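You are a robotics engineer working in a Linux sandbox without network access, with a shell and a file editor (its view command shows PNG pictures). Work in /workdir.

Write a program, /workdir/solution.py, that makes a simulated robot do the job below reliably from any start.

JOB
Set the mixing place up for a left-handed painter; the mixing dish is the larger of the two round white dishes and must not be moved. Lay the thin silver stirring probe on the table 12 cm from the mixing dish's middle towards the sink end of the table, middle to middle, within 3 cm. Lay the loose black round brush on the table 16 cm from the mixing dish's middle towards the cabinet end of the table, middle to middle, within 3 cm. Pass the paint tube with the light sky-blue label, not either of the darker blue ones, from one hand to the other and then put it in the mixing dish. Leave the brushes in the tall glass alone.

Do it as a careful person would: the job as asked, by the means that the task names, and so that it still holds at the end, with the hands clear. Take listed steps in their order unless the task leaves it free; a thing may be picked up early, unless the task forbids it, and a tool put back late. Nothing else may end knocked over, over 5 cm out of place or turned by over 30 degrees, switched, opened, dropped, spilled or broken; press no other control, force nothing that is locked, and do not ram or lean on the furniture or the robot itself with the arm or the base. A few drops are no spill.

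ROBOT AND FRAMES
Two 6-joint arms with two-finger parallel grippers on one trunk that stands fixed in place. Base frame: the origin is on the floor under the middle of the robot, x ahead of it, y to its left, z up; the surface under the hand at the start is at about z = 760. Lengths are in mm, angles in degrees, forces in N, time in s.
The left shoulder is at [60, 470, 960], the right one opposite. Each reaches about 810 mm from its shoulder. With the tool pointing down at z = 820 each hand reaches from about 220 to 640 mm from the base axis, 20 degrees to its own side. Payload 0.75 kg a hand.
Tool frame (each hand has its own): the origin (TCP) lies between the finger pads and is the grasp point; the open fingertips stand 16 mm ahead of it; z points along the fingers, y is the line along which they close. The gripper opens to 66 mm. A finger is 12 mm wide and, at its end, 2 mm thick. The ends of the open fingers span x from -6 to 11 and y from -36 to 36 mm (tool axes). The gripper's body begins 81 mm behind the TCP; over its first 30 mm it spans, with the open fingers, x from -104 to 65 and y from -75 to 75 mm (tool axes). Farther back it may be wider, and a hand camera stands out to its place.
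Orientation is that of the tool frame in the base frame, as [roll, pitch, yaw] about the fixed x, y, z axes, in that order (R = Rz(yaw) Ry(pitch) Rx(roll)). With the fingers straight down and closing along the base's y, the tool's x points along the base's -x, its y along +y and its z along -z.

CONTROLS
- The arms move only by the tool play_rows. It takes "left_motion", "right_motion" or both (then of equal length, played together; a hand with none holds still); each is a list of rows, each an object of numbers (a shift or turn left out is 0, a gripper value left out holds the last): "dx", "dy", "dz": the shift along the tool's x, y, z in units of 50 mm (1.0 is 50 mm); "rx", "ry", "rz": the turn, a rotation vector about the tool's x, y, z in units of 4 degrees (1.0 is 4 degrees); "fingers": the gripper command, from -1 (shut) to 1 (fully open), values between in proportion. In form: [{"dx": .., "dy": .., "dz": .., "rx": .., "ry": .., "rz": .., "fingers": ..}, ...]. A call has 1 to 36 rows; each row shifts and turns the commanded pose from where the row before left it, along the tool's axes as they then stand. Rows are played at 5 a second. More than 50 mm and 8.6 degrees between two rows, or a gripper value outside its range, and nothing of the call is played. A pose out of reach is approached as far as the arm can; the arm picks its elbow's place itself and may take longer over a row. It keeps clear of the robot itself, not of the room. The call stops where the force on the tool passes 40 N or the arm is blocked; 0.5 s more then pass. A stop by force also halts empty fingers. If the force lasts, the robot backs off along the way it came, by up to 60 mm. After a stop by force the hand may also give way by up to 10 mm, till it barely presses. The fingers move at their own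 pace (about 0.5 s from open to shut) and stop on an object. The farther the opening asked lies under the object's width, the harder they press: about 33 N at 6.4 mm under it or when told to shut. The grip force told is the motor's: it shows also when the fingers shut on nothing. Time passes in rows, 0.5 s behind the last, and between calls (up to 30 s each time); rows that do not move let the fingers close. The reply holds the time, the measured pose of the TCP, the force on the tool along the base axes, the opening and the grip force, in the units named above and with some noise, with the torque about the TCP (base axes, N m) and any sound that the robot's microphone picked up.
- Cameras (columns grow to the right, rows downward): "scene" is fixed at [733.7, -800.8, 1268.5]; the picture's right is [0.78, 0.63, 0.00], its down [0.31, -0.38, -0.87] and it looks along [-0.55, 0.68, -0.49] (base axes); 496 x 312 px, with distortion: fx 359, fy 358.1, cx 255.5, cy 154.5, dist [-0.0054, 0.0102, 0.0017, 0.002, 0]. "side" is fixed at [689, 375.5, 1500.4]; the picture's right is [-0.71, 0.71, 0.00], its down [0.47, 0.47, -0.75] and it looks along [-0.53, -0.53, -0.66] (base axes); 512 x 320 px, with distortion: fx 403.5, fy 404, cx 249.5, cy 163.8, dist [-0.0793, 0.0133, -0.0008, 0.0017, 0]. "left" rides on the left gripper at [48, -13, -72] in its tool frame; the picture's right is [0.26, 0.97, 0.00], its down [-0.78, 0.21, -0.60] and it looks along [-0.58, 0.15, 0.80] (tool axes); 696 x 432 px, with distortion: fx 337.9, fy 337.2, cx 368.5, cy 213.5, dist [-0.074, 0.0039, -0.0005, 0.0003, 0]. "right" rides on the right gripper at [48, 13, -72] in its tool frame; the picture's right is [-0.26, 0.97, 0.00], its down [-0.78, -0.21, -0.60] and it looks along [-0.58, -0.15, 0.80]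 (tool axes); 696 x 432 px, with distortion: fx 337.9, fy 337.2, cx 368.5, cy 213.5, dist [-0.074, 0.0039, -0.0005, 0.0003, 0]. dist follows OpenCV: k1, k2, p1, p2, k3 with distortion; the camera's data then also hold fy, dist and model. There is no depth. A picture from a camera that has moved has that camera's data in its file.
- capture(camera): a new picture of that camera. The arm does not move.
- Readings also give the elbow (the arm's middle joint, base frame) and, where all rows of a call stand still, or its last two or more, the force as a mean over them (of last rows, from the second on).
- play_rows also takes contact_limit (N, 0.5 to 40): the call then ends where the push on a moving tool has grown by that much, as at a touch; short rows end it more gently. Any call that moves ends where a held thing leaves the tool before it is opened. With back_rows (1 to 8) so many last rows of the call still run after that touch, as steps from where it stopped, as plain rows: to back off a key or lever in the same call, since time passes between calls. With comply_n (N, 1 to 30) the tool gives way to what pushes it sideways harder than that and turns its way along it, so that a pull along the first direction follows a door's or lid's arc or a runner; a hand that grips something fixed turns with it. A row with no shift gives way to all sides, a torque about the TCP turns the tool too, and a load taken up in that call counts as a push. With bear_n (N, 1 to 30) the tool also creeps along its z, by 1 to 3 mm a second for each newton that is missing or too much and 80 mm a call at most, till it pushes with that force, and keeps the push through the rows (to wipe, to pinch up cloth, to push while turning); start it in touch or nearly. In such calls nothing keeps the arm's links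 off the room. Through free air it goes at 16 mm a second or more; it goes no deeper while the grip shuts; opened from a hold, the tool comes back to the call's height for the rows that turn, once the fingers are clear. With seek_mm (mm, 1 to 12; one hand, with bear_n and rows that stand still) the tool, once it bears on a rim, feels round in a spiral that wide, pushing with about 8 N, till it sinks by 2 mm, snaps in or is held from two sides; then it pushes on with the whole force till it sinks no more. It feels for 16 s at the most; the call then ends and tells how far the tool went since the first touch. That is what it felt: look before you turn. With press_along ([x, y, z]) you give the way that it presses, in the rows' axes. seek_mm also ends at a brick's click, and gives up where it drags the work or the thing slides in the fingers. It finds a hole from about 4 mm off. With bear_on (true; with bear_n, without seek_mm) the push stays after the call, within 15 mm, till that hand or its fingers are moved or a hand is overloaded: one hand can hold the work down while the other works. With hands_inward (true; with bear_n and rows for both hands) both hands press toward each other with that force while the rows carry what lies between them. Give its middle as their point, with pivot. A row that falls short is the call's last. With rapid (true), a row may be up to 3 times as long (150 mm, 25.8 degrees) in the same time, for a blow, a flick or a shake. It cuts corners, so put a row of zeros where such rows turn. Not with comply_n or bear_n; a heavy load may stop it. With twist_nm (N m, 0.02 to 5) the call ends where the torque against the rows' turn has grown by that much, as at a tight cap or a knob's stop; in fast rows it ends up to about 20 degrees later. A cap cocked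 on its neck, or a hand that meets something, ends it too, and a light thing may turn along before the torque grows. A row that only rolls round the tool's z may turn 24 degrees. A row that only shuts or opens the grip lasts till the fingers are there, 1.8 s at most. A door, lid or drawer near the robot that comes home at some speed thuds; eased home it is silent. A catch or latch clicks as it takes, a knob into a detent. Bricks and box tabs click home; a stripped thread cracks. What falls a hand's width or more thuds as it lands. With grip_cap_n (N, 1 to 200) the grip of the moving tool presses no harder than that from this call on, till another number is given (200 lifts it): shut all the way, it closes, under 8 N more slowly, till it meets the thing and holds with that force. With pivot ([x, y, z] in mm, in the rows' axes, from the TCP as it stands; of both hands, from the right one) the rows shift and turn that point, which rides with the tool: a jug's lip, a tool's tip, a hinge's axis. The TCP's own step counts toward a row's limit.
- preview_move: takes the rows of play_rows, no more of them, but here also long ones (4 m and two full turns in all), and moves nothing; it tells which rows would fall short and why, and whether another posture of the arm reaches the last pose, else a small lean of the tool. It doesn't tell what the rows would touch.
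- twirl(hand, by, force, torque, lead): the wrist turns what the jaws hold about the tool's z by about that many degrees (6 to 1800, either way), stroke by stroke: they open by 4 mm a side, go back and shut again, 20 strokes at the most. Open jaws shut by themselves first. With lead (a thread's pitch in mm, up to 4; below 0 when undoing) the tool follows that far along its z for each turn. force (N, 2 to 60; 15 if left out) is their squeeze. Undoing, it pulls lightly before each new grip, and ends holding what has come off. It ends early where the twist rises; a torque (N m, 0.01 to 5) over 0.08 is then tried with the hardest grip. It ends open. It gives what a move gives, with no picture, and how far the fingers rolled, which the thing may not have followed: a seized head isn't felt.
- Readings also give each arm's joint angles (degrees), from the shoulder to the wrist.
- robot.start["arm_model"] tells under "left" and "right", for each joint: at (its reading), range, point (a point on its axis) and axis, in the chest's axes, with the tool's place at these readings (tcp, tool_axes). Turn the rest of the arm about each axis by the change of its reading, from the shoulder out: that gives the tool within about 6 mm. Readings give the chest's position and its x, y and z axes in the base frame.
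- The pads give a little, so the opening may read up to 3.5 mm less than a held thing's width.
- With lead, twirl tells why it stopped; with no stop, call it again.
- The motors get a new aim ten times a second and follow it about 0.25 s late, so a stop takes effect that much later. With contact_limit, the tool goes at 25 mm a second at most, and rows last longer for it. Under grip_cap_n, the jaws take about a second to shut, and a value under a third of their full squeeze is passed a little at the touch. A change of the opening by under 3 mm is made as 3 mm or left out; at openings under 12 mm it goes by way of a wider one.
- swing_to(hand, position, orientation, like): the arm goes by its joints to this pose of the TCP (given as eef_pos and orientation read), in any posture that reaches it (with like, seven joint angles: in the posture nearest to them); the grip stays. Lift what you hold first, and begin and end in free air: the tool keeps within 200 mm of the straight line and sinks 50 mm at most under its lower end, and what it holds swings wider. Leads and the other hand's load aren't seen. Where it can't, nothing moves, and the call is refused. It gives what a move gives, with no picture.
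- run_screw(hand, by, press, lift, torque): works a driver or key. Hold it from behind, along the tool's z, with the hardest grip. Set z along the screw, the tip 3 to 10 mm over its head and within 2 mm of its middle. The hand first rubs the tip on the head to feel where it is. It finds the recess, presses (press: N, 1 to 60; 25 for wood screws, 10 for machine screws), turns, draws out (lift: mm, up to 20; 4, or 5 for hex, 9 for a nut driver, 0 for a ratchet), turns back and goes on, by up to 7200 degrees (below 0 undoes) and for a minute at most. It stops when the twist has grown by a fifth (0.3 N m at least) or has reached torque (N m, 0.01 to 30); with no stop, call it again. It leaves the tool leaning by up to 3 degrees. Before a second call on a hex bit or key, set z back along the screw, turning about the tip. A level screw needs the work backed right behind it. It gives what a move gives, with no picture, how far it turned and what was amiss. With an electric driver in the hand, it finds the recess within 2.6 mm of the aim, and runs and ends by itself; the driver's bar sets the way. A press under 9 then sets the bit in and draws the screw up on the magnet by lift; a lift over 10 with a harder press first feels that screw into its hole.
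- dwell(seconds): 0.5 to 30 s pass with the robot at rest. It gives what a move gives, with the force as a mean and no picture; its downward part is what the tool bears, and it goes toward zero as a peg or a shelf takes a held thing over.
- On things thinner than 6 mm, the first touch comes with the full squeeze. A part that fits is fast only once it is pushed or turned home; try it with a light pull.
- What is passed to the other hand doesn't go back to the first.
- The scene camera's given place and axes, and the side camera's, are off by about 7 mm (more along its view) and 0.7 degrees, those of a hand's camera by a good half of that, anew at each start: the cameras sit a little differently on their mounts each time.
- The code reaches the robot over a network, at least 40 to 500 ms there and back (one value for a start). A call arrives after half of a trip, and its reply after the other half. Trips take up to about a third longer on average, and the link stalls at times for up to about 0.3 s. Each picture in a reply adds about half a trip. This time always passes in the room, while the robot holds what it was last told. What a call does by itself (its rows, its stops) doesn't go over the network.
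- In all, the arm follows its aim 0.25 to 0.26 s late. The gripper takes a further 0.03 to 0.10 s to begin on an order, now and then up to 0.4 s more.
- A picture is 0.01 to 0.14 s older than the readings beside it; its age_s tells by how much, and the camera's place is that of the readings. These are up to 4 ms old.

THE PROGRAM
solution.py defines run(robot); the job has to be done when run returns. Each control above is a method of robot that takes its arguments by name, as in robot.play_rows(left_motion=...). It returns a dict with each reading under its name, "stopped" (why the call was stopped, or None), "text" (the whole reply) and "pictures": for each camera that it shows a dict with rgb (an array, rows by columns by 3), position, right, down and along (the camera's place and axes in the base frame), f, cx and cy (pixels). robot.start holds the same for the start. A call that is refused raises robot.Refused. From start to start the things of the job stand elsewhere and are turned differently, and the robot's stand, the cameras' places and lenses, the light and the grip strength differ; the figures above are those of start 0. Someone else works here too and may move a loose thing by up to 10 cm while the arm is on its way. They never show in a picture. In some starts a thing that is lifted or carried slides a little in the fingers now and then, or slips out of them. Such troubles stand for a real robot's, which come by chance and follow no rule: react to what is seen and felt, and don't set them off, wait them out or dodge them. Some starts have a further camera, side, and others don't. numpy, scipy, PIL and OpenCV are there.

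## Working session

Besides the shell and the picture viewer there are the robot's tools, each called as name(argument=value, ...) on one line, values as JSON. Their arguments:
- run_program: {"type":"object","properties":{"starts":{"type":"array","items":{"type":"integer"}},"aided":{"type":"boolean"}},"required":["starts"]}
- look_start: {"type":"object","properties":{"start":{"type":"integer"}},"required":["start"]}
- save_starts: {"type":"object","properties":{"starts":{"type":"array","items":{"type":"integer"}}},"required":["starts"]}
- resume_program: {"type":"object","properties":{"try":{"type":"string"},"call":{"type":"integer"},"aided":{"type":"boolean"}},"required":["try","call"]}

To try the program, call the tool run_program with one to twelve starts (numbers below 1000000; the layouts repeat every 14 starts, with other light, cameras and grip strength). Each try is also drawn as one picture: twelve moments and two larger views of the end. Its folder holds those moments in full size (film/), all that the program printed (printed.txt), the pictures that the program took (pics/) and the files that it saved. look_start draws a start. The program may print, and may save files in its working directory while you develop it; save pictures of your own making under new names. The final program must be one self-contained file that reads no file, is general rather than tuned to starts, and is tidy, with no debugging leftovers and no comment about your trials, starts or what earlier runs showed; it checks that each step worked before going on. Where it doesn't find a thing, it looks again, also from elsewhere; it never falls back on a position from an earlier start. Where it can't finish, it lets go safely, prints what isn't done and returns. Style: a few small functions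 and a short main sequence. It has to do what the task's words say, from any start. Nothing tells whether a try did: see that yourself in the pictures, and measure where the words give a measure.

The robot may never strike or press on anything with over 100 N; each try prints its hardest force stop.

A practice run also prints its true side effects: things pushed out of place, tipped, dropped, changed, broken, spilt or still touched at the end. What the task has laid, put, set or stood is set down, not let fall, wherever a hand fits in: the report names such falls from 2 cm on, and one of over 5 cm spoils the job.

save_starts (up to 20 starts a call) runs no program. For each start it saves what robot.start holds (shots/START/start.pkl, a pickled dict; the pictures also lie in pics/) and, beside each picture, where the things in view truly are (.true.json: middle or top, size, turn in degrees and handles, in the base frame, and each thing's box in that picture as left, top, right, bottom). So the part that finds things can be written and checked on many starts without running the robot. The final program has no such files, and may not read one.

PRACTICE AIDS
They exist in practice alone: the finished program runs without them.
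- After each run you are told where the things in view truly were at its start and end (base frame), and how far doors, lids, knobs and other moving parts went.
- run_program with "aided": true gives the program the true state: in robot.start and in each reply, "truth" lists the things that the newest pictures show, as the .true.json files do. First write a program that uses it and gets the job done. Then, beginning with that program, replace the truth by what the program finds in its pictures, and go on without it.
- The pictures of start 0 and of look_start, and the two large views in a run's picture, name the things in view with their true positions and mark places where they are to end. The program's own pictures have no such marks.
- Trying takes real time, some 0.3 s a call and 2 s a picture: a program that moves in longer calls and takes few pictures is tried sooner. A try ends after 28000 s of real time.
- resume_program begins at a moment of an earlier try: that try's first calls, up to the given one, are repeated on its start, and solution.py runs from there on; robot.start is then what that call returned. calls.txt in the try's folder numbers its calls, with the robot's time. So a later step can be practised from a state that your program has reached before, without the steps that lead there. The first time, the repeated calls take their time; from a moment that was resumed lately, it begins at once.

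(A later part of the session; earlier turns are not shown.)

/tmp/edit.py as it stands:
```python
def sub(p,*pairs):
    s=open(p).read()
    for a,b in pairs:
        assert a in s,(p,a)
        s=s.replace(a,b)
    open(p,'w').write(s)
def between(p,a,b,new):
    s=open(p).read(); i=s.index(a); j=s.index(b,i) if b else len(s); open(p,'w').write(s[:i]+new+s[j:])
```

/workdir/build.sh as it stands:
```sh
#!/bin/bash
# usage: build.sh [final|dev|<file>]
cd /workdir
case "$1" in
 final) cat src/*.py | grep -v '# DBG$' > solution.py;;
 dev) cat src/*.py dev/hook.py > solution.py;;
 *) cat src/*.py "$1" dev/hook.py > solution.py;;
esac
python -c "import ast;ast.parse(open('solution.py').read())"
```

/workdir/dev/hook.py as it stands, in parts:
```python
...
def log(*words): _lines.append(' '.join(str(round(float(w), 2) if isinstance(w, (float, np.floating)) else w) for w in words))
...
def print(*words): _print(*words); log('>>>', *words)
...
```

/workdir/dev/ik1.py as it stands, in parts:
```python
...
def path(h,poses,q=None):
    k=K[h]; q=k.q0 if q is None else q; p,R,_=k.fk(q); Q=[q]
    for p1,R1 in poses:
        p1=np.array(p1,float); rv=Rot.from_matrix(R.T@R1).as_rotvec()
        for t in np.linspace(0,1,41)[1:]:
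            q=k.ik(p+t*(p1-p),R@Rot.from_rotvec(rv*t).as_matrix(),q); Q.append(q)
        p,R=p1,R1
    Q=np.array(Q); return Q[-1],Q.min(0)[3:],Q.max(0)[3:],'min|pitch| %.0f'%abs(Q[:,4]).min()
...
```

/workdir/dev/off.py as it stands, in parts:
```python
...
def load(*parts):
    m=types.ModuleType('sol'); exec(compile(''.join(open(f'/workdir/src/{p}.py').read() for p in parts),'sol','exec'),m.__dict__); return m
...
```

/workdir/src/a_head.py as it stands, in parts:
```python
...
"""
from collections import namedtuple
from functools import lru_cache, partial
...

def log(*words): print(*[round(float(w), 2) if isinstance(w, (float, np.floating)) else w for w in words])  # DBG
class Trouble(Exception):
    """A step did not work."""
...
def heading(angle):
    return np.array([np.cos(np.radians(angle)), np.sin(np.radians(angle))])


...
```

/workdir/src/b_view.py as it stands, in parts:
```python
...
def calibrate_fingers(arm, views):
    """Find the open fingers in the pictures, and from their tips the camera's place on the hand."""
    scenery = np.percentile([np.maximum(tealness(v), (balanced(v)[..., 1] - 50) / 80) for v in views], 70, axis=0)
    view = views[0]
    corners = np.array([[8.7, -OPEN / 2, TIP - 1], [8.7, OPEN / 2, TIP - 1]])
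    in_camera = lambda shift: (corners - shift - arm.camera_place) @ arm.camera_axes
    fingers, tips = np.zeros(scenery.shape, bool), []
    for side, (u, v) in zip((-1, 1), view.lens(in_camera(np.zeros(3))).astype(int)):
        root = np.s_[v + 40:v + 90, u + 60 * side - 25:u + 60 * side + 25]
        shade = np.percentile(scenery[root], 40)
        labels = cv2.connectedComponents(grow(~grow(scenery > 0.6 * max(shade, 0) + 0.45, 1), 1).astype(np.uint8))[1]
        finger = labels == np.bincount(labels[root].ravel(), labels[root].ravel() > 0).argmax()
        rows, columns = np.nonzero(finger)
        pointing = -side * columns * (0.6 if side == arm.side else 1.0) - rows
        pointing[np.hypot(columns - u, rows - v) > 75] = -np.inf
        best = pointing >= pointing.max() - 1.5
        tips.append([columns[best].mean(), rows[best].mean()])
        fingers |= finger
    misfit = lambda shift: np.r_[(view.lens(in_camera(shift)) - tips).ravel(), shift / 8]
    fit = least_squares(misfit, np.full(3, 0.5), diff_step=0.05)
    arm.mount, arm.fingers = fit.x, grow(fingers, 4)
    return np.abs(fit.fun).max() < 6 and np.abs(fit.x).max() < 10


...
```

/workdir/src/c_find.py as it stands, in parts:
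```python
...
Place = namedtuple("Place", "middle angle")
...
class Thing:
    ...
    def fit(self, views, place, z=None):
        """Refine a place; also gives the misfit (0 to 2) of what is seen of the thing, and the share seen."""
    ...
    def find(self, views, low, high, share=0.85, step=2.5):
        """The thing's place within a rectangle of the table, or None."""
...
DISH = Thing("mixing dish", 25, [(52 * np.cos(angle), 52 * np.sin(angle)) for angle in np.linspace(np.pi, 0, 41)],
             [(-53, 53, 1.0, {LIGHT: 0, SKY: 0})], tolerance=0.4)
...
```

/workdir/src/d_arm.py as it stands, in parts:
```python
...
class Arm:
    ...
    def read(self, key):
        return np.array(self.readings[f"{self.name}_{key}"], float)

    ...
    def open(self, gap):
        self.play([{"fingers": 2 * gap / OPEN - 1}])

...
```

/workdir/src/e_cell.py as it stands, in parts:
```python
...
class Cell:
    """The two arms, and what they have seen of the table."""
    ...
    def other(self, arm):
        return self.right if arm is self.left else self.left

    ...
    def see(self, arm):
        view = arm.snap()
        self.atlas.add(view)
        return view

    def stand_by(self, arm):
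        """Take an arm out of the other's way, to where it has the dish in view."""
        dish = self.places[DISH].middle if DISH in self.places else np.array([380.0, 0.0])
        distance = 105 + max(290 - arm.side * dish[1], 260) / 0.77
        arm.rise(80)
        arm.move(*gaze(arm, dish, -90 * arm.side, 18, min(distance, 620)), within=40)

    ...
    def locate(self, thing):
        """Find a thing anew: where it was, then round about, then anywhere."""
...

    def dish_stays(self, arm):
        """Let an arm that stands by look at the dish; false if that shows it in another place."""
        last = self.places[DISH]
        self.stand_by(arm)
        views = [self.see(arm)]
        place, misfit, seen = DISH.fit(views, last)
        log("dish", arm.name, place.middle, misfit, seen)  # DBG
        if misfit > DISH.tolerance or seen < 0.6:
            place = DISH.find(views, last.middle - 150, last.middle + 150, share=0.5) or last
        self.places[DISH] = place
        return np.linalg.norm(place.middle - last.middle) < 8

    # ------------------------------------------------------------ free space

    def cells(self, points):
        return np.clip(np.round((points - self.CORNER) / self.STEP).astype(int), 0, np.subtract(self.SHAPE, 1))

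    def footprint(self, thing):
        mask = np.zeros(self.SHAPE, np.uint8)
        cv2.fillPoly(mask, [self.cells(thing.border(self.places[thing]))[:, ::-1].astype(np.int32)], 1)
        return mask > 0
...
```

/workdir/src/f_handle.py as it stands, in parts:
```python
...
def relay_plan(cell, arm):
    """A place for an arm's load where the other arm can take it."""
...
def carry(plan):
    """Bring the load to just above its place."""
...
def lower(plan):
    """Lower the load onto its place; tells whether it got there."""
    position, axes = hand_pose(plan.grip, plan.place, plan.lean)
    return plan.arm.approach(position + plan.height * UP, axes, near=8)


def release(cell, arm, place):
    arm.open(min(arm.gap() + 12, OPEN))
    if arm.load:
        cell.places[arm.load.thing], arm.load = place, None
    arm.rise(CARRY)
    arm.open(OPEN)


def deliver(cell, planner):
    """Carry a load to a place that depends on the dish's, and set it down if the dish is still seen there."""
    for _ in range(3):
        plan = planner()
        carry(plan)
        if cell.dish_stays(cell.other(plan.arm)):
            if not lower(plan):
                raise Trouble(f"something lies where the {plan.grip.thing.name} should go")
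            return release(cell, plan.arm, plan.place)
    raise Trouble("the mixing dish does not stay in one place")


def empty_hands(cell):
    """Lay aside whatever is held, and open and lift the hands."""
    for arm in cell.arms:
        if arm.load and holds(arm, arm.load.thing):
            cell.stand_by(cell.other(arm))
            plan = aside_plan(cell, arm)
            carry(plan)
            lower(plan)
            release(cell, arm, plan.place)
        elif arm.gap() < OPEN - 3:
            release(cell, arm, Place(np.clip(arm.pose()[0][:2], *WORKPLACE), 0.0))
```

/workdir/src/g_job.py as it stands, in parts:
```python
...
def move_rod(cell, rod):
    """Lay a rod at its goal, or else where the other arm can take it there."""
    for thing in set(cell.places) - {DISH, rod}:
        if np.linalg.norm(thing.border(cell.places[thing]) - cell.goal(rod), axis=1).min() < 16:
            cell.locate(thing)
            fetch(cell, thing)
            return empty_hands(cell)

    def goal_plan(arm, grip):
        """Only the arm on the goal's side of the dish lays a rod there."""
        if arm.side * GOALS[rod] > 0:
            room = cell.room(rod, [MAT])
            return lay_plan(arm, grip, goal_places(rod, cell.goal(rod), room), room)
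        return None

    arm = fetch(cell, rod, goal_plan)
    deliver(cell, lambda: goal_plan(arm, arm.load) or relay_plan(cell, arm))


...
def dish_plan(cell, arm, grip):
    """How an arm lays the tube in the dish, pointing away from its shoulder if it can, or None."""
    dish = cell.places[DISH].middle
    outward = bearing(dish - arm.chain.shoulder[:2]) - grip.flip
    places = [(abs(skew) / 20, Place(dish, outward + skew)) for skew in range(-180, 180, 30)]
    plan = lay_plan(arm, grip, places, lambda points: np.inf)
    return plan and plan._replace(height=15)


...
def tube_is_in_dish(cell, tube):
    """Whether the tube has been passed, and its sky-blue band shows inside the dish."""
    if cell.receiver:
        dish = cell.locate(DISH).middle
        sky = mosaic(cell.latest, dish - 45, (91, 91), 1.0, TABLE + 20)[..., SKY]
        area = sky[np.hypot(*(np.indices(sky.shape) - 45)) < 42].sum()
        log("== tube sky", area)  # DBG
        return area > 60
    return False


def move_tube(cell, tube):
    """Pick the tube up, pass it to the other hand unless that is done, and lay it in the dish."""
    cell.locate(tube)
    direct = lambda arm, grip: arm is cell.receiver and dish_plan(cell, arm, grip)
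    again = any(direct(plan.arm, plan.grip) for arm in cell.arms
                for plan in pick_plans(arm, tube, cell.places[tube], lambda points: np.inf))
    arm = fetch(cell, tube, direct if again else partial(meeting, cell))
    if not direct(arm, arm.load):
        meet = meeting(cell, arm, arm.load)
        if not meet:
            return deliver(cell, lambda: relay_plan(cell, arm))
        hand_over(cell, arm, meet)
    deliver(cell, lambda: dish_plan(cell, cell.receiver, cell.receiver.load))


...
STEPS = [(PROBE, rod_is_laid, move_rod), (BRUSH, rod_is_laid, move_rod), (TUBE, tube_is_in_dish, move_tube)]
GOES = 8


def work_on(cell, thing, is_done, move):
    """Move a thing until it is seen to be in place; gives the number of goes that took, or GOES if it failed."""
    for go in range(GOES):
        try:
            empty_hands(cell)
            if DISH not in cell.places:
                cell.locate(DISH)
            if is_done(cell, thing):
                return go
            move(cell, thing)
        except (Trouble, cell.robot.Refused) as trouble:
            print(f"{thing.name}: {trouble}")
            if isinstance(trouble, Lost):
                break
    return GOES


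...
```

View /workdir/view/sheet.png

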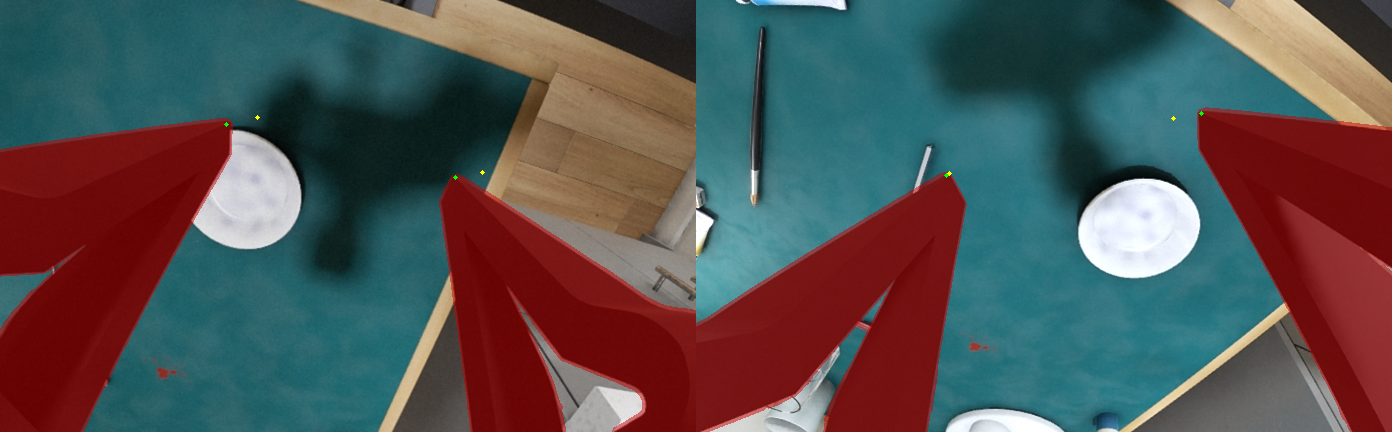

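```bash
cd /workdir; cat > dev/moves.py <<'E'
import pickle,sys,numpy as np
np.set_printoptions(precision=0,suppress=True,linewidth=200)
for d in sys.argv[1:]:
    try: L=pickle.load(open(d+'/log.pkl','rb'))
    except Exception: continue
    last={}; out=[]
    for i,r in enumerate(L):
        for t in r.get('truth',[]):
            v=np.array(t['centre']); k=t['name']
            if k in last and np.linalg.norm(v-last[k][0])>10 and abs(v[2]-last[k][0][2])<3 and v[2]<800:
                out.append(f"{k}@{i}(t{r['last']['t']:.0f},prev{last[k][1]}) {v-last[k][0]}")
            last[k]=(v,i)
    print(d[5:],len(L),'; '.join(out))
E
python dev/moves.py runs/00[7-9]_* runs/01[0-3]_*; python - <<'E'
import pickle
L=pickle.load(open('/workdir/runs/013_start34/log.pkl','rb'))
for t in L[0]['truth']: print(t['name'],t['centre'],t.get('size'))
E
```

```text
007_start27 27 
008_start28 12 
009_start28 28 
010_start29 49 
010_start37 41 stirring probe@24(t134,prev23) [-27. -43.   0.]
011_start40 41 
011_start42 43 stirring probe@11(t44,prev10) [-30. -42.  -1.]
011_start44 43 stirring probe@11(t40,prev10) [54. 47. -1.]; stirring probe@12(t44,prev11) [16. 14.  0.]
011_start46 47 
011_start49 45 stirring probe@17(t86,prev16) [-33. -93.   0.]
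011_start51 41 
011_start52 41 
011_start53 41 
013_start31 41 
013_start33 41 
013_start34 43 mixing dish@16(t88,prev15) [ 72. -36.   0.]; mixing dish@17(t100,prev16) [17. -8.  0.]
013_start36 53 cerulean blue tube@39(t245,prev38) [44. 12.  0.]; cerulean blue tube cap@39(t245,prev38) [ 52. -11.   1.]
013_start41 41 
013_start43 41 
013_start45 41 
013_start47 41 
013_start48 41 
013_start50 41 
013_start54 43 stirring probe@11(t40,prev10) [ 15. -58.  -1.]
013_start63 41 
stirring probe [379.0, -201.0, 764.0] [140.0, 6.0, 7.0]
painting table [600.0, -500.0, 380.0] [1500.0, 800.0, 760.0]
round brush [363.0, -330.0, 764.0] [182.0, 8.0, 8.0]
cerulean blue tube [451.0, -257.0, 768.0] [29.0, 19.0, 77.0]
mixing dish [365.0, 30.0, 773.0] [104.0, 101.0, 25.0]
cerulean blue tube cap [485.0, -271.0, 770.0] [16.0, 16.0, 8.0]
arylide yellow deep half pan [567.0, -383.0, 765.0] [19.0, 16.0, 10.0]
quinacridone gold half pan [548.0, -440.0, 765.0] [19.0, 16.0, 10.0]
quinacridone burnt orange half pan [564.0, -425.0, 765.0] [19.0, 16.0, 10.0]
quinacridone red half pan [566.0, -450.0, 765.0] [19.0, 16.0, 10.0]
arylide yellow deep tube [624.0, -386.0, 768.0] [29.0, 19.0, 78.0]
naphthol red half pan [558.0, -470.0, 765.0] [19.0, 16.0, 10.0]
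quinacridone burnt orange tube [617.0, -428.0, 768.0] [29.0, 19.0, 79.0]
alizarin crimson half pan [558.0, -491.0, 765.0] [19.0, 16.0, 10.0]
quinacridone red tube [614.0, -450.0, 768.0] [29.0, 19.0, 78.0]
arylide yellow deep tube cap [660.0, -396.0, 771.0] [16.0, 16.0, 8.0]
```

```bash
cd /workdir; cat > dev/dish_stats.py <<'E'
import pickle,sys,re,numpy as np,glob
np.set_printoptions(precision=0,suppress=True,linewidth=200)
num=lambda s:[float(x) for x in re.findall(r'-?\d+\.?\d*',s)]
for d in sys.argv[1:]:
    try: L=pickle.load(open(d+'/log.pkl','rb')); T=open(d+'/log.txt').read().split('\n')
    except Exception as e: continue
    tr=lambda r,n:next((t for t in r.get('truth',[]) if t['name']==n),None)
    D=np.array([tr(r,'mixing dish') for r in L if tr(r,'mixing dish')][-1]['centre'])
    ts=[tr(r,'cerulean blue tube') for r in L if tr(r,'cerulean blue tube')]
    k=max(i for i,l in enumerate(T) if l.startswith('carry')); ang=num(T[k])[2]
    R=np.array([[np.cos(np.radians(ang)),np.sin(np.radians(ang)),0],[-np.sin(np.radians(ang)),np.cos(np.radians(ang)),0],[0,0,1]])
    hov=[t for t in ts if t['centre'][2]>800][-1]
    m=[l for l in T if l.startswith('meeting')][-1]
    ap=[l for l in T[k:] if 'approach' in l][-1]
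    print(d[5:],m[7:],'hover',R@(hov['centre']-D),round(hov['tilt']),'end',R@(ts[-1]['centre']-D),round(ts[-1]['tilt']),ap[16:])
E
python dev/dish_stats.py runs/01[13]_*
```

```text
011_start40  330 -50 0 12 25 (16, 180, 0, 0) hover [-4.  6. 39.] 93 end [-2.  1.  4.] 88  [ 3.2 -4.1  6.2] [ 0.7 -0.3  6.2]
011_start42  450 -50 0 12 25 (16, 0, 0, 0) hover [-8.  1. 47.] 94 end [-4. -0.  3.] 95  [ 0.8 -1.5  3.7] [-5.4  9.8  5.4]
011_start44  410 -90 0 12 25 (16, 0, 0, 0) hover [-8. -1. 50.] 93 end [-4.  1.  3.] 95  [ 2.  -2.6  4.9] [ 1.1 -1.3  5. ]
011_start46  370 -50 0 12 25 (16, 180, 0, 0) hover [-7.  1. 48.] 94 end [-4. -2.  3.] 95  [-0.7 -0.6 -0.5] [ 2.2 -2.2  4.9]
011_start49  330 -50 0 24 39 (-18, 180, 0, 0) hover [-10.  -0.  51.] 95 end [-3. -0.  4.] 90  [-0.5  1.9 -0.7] [ 3.1 -5.3  4.8]
011_start51  490 -50 0 12 25 (-18, 180, 0, 0) hover [ 2.  1. 44.] 93 end [-1. -2.  4.] 87  [ 0.1 -1.7  0.3] [ 1.6 -4.6  5.5]
011_start52  450 -50 0 12 25 (-18, 180, 0, 0) hover [ 2.  3. 47.] 94 end [-1. -0.  4.] 87  [-1.3  0.8 -1.1] [-5.9 10.3  5.4]
011_start53  290 -50 0 12 25 (-18, 0, 0, 0) hover [-7. -4. 43.] 95 end [-4. -0.  3.] 95  [-1.1 -0.8 -0.3] [0.3 0.3 4.7]
013_start31  330 -90 0 12 25 (16, 0, 0, 0) hover [-3.  3. 54.] 93 end [-4.  1.  3.] 95  [-0.6  2.2 -3.6] [-2.5  5.2  4.3]
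013_start33  330 -50 0 12 32 (16, 0, 0, 0) hover [ 1.  0. 46.] 93 end [-4. -0.  3.] 94  [-0.4  2.  -3. ] [-2.8  4.7  4.8]
013_start34  330 -50 0 12 25 (16, 0, 0, 0) hover [-7.  2. 49.] 92 end [-11.  -0.   7.] 101  [-0.6 -0.1  0. ] [ 3.1 -4.4  5.8]
013_start36  490 -50 0 12 25 (16, 180, 12, 0) hover [-31.   0.  64.] 51 end [-15.   5.   7.] 102  [-2.  -0.9 -1.1] [-4.6  5.5  6. ]
013_start41  370 -90 0 12 25 (16, 0, 0, 0) hover [-2.  1. 51.] 93 end [-3. -2.  4.] 92  [-0.  -1.4  1.5] [-0.7  0.2  4.7]
013_start43  290 -50 0 12 25 (16, 180, 0, 0) hover [-1.  3. 61.] 87 end [-0.  3.  9.] 94  [ 0.5  1.4 -0.1] [ 0.9 -0.1  3.9]
013_start45  330 -90 0 12 25 (16, 0, 0, 0) hover [-8.  2. 55.] 95 end [-13.  -1.   7.] 101  [-1.6 -0.2 -0.7] [ 3.6 -5.2  5. ]
013_start47  330 -50 0 12 32 (16, 0, 0, 0) hover [-1.  1. 45.] 93 end [-4. -0.  3.] 94  [-1.6  0.8  3.4] [ 3.5 -5.3  5.5]
013_start48  450 -50 0 12 25 (16, 0, 0, 0) hover [-4.  0. 41.] 94 end [-4.  1.  3.] 95  [ 0.3  1.1 -1.4] [-3.1  7.3  6.3]
013_start50  290 -50 0 12 25 (16, 180, 0, 0) hover [-2.  2. 38.] 94 end [-2.  1.  4.] 87  [ 0.4 -0.3  0. ] [-6.2 10.3  6. ]
013_start54  330 -50 0 12 25 (16, 180, 0, 0) hover [-1.  2. 51.] 93 end [-2.  1.  4.] 87  [ 0.6 -0.5 -2.6] [ 0.5 -0.9  6.1]
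013_start63  330 -50 0 24 39 (-18, 180, 0, 0) hover [-2. -1. 53.] 92 end [1. 0. 3.] 77  [-2.1 -0.2 -1.4] [-0.5 -0.9  5.6]
```

```bash
cd /workdir; cat /tmp/edit.py; cp -r src /tmp/src_013; cat > /tmp/e1.py <<'E'
import sys; sys.path.insert(0,'/tmp')
from edit import *
sub('src/b_view.py',("np.abs(fit.x).max() < 10","np.abs(fit.x).max() < 20"))
sub('src/a_head.py',("from collections import namedtuple","from collections import Counter, namedtuple"),
 ('''def log(*words): print(*[round(float(w), 2) if isinstance(w, (float, np.floating)) else w for w in words])  # DBG
class Trouble''','''def log(*words): print(*[round(float(w), 2) if isinstance(w, (float, np.floating)) else w for w in words])  # DBG
class Trouble'''))
between('src/e_cell.py',"    def dish_stays(self, arm):","    # ------------------------------------------------------------ free space",'''    def watch_dish(self, arm):
        """Let an arm that stands by make sure that the dish is where it was."""
        last = self.places[DISH]
        self.stand_by(arm)
        views = [self.see(arm)]
        place, misfit, seen = DISH.fit(views, last)
        log("dish", arm.name, place.middle, misfit, seen)  # DBG
        if misfit > DISH.tolerance or seen < 0.6:
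            place = DISH.find(views, last.middle - 150, last.middle + 150, share=0.5) or last
        self.places[DISH] = place
        self.expect_dish(last)

    def expect_dish(self, place):
        if np.linalg.norm(self.places[DISH].middle - place.middle) > 8:
            raise Trouble("the mixing dish has been moved")

''')
between('src/f_handle.py',"def deliver(cell, planner):","def empty_hands(cell):",'''def deliver(cell, plan):
    """Carry a load to a place that depends on the dish's, and set it down if the dish is still seen there."""
    carry(plan)
    cell.watch_dish(cell.other(plan.arm))
    if not lower(plan):
        raise Trouble(f"something lies where the {plan.grip.thing.name} should go")
    release(cell, plan.arm, plan.place)


''')
sub('src/g_job.py',
 ("deliver(cell, lambda: goal_plan(arm, arm.load) or relay_plan(cell, arm))","deliver(cell, goal_plan(arm, arm.load) or relay_plan(cell, arm))"),
 ("deliver(cell, lambda: relay_plan(cell, arm))","deliver(cell, relay_plan(cell, arm))"),
 ("deliver(cell, lambda: dish_plan(cell, cell.receiver, cell.receiver.load))","deliver(cell, dish_plan(cell, cell.receiver, cell.receiver.load))"),
 ("""        dish = cell.locate(DISH).middle
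""","""        last, dish = cell.places[DISH], cell.locate(DISH).middle
        cell.expect_dish(last)
"""),
 ("Place(dish, outward + skew)) for skew","Place(dish + 3 * heading(outward + skew), outward + skew)) for skew"))
s=open('src/g_job.py').read()
s=s[:s.index("def work_on(")]+'''def advance(cell, goes):
    """Have a go at the first step that is not seen to hold; false if there is none left."""
    for thing, is_done, move in (step for step in STEPS if goes[step[0]] < GOES):
        try:
            empty_hands(cell)
            if DISH not in cell.places:
                cell.locate(DISH)
            if is_done(cell, thing):
                continue
            move(cell, thing)
        except (Trouble, cell.robot.Refused) as trouble:
            print(f"{thing.name}: {trouble}")
            goes[thing] += GOES * isinstance(trouble, Lost)
        goes[thing] += 1
        return True
    return False


def withdraw(cell):
    try:
        empty_hands(cell)
        for arm in cell.arms:
            cell.stand_by(arm)
    except (Trouble, cell.robot.Refused) as trouble:
        print(f"The hands are not clear: {trouble}")


def run(robot):
    cell, goes = Cell(robot), Counter()
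    while advance(cell, goes):
        pass
    withdraw(cell)
    log("goes", list(goes.values()))  # DBG
    undone = [thing.name for thing in goes if goes[thing] >= GOES]
    print("Not in place: " + ", ".join(undone) if undone else "The mixing place is set up.")
'''
open('src/g_job.py','w').write(s)
E
python /tmp/e1.py; diff /tmp/src_013/e_cell.py src/e_cell.py; diff /tmp/src_013/f_handle.py src/f_handle.py; sed -i 's/^GOES = 8/GOES = 10/' src/g_job.py; ./build.sh dev
```

```text
def sub(p,*pairs):
    s=open(p).read()
    for a,b in pairs:
        assert a in s,(p,a)
        s=s.replace(a,b)
    open(p,'w').write(s)
def between(p,a,b,new):
    s=open(p).read(); i=s.index(a); j=s.index(b,i) if b else len(s); open(p,'w').write(s[:i]+new+s[j:])
108,109c108,109
<     def dish_stays(self, arm):
<         """Let an arm that stands by look at the dish; false if that shows it in another place."""
---
>     def watch_dish(self, arm):
>         """Let an arm that stands by make sure that the dish is where it was."""
118c118,122
<         return np.linalg.norm(place.middle - last.middle) < 8
---
>         self.expect_dish(last)
> 
>     def expect_dish(self, place):
>         if np.linalg.norm(self.places[DISH].middle - place.middle) > 8:
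>             raise Trouble("the mixing dish has been moved")
183c183
< def deliver(cell, planner):
---
> def deliver(cell, plan):
185,192c185,189
<     for _ in range(3):
<         plan = planner()
<         carry(plan)
<         if cell.dish_stays(cell.other(plan.arm)):
<             if not lower(plan):
<                 raise Trouble(f"something lies where the {plan.grip.thing.name} should go")
<             return release(cell, plan.arm, plan.place)
<     raise Trouble("the mixing dish does not stay in one place")
---
>     carry(plan)
>     cell.watch_dish(cell.other(plan.arm))
>     if not lower(plan):
>         raise Trouble(f"something lies where the {plan.grip.thing.name} should go")
>     release(cell, plan.arm, plan.place)
```

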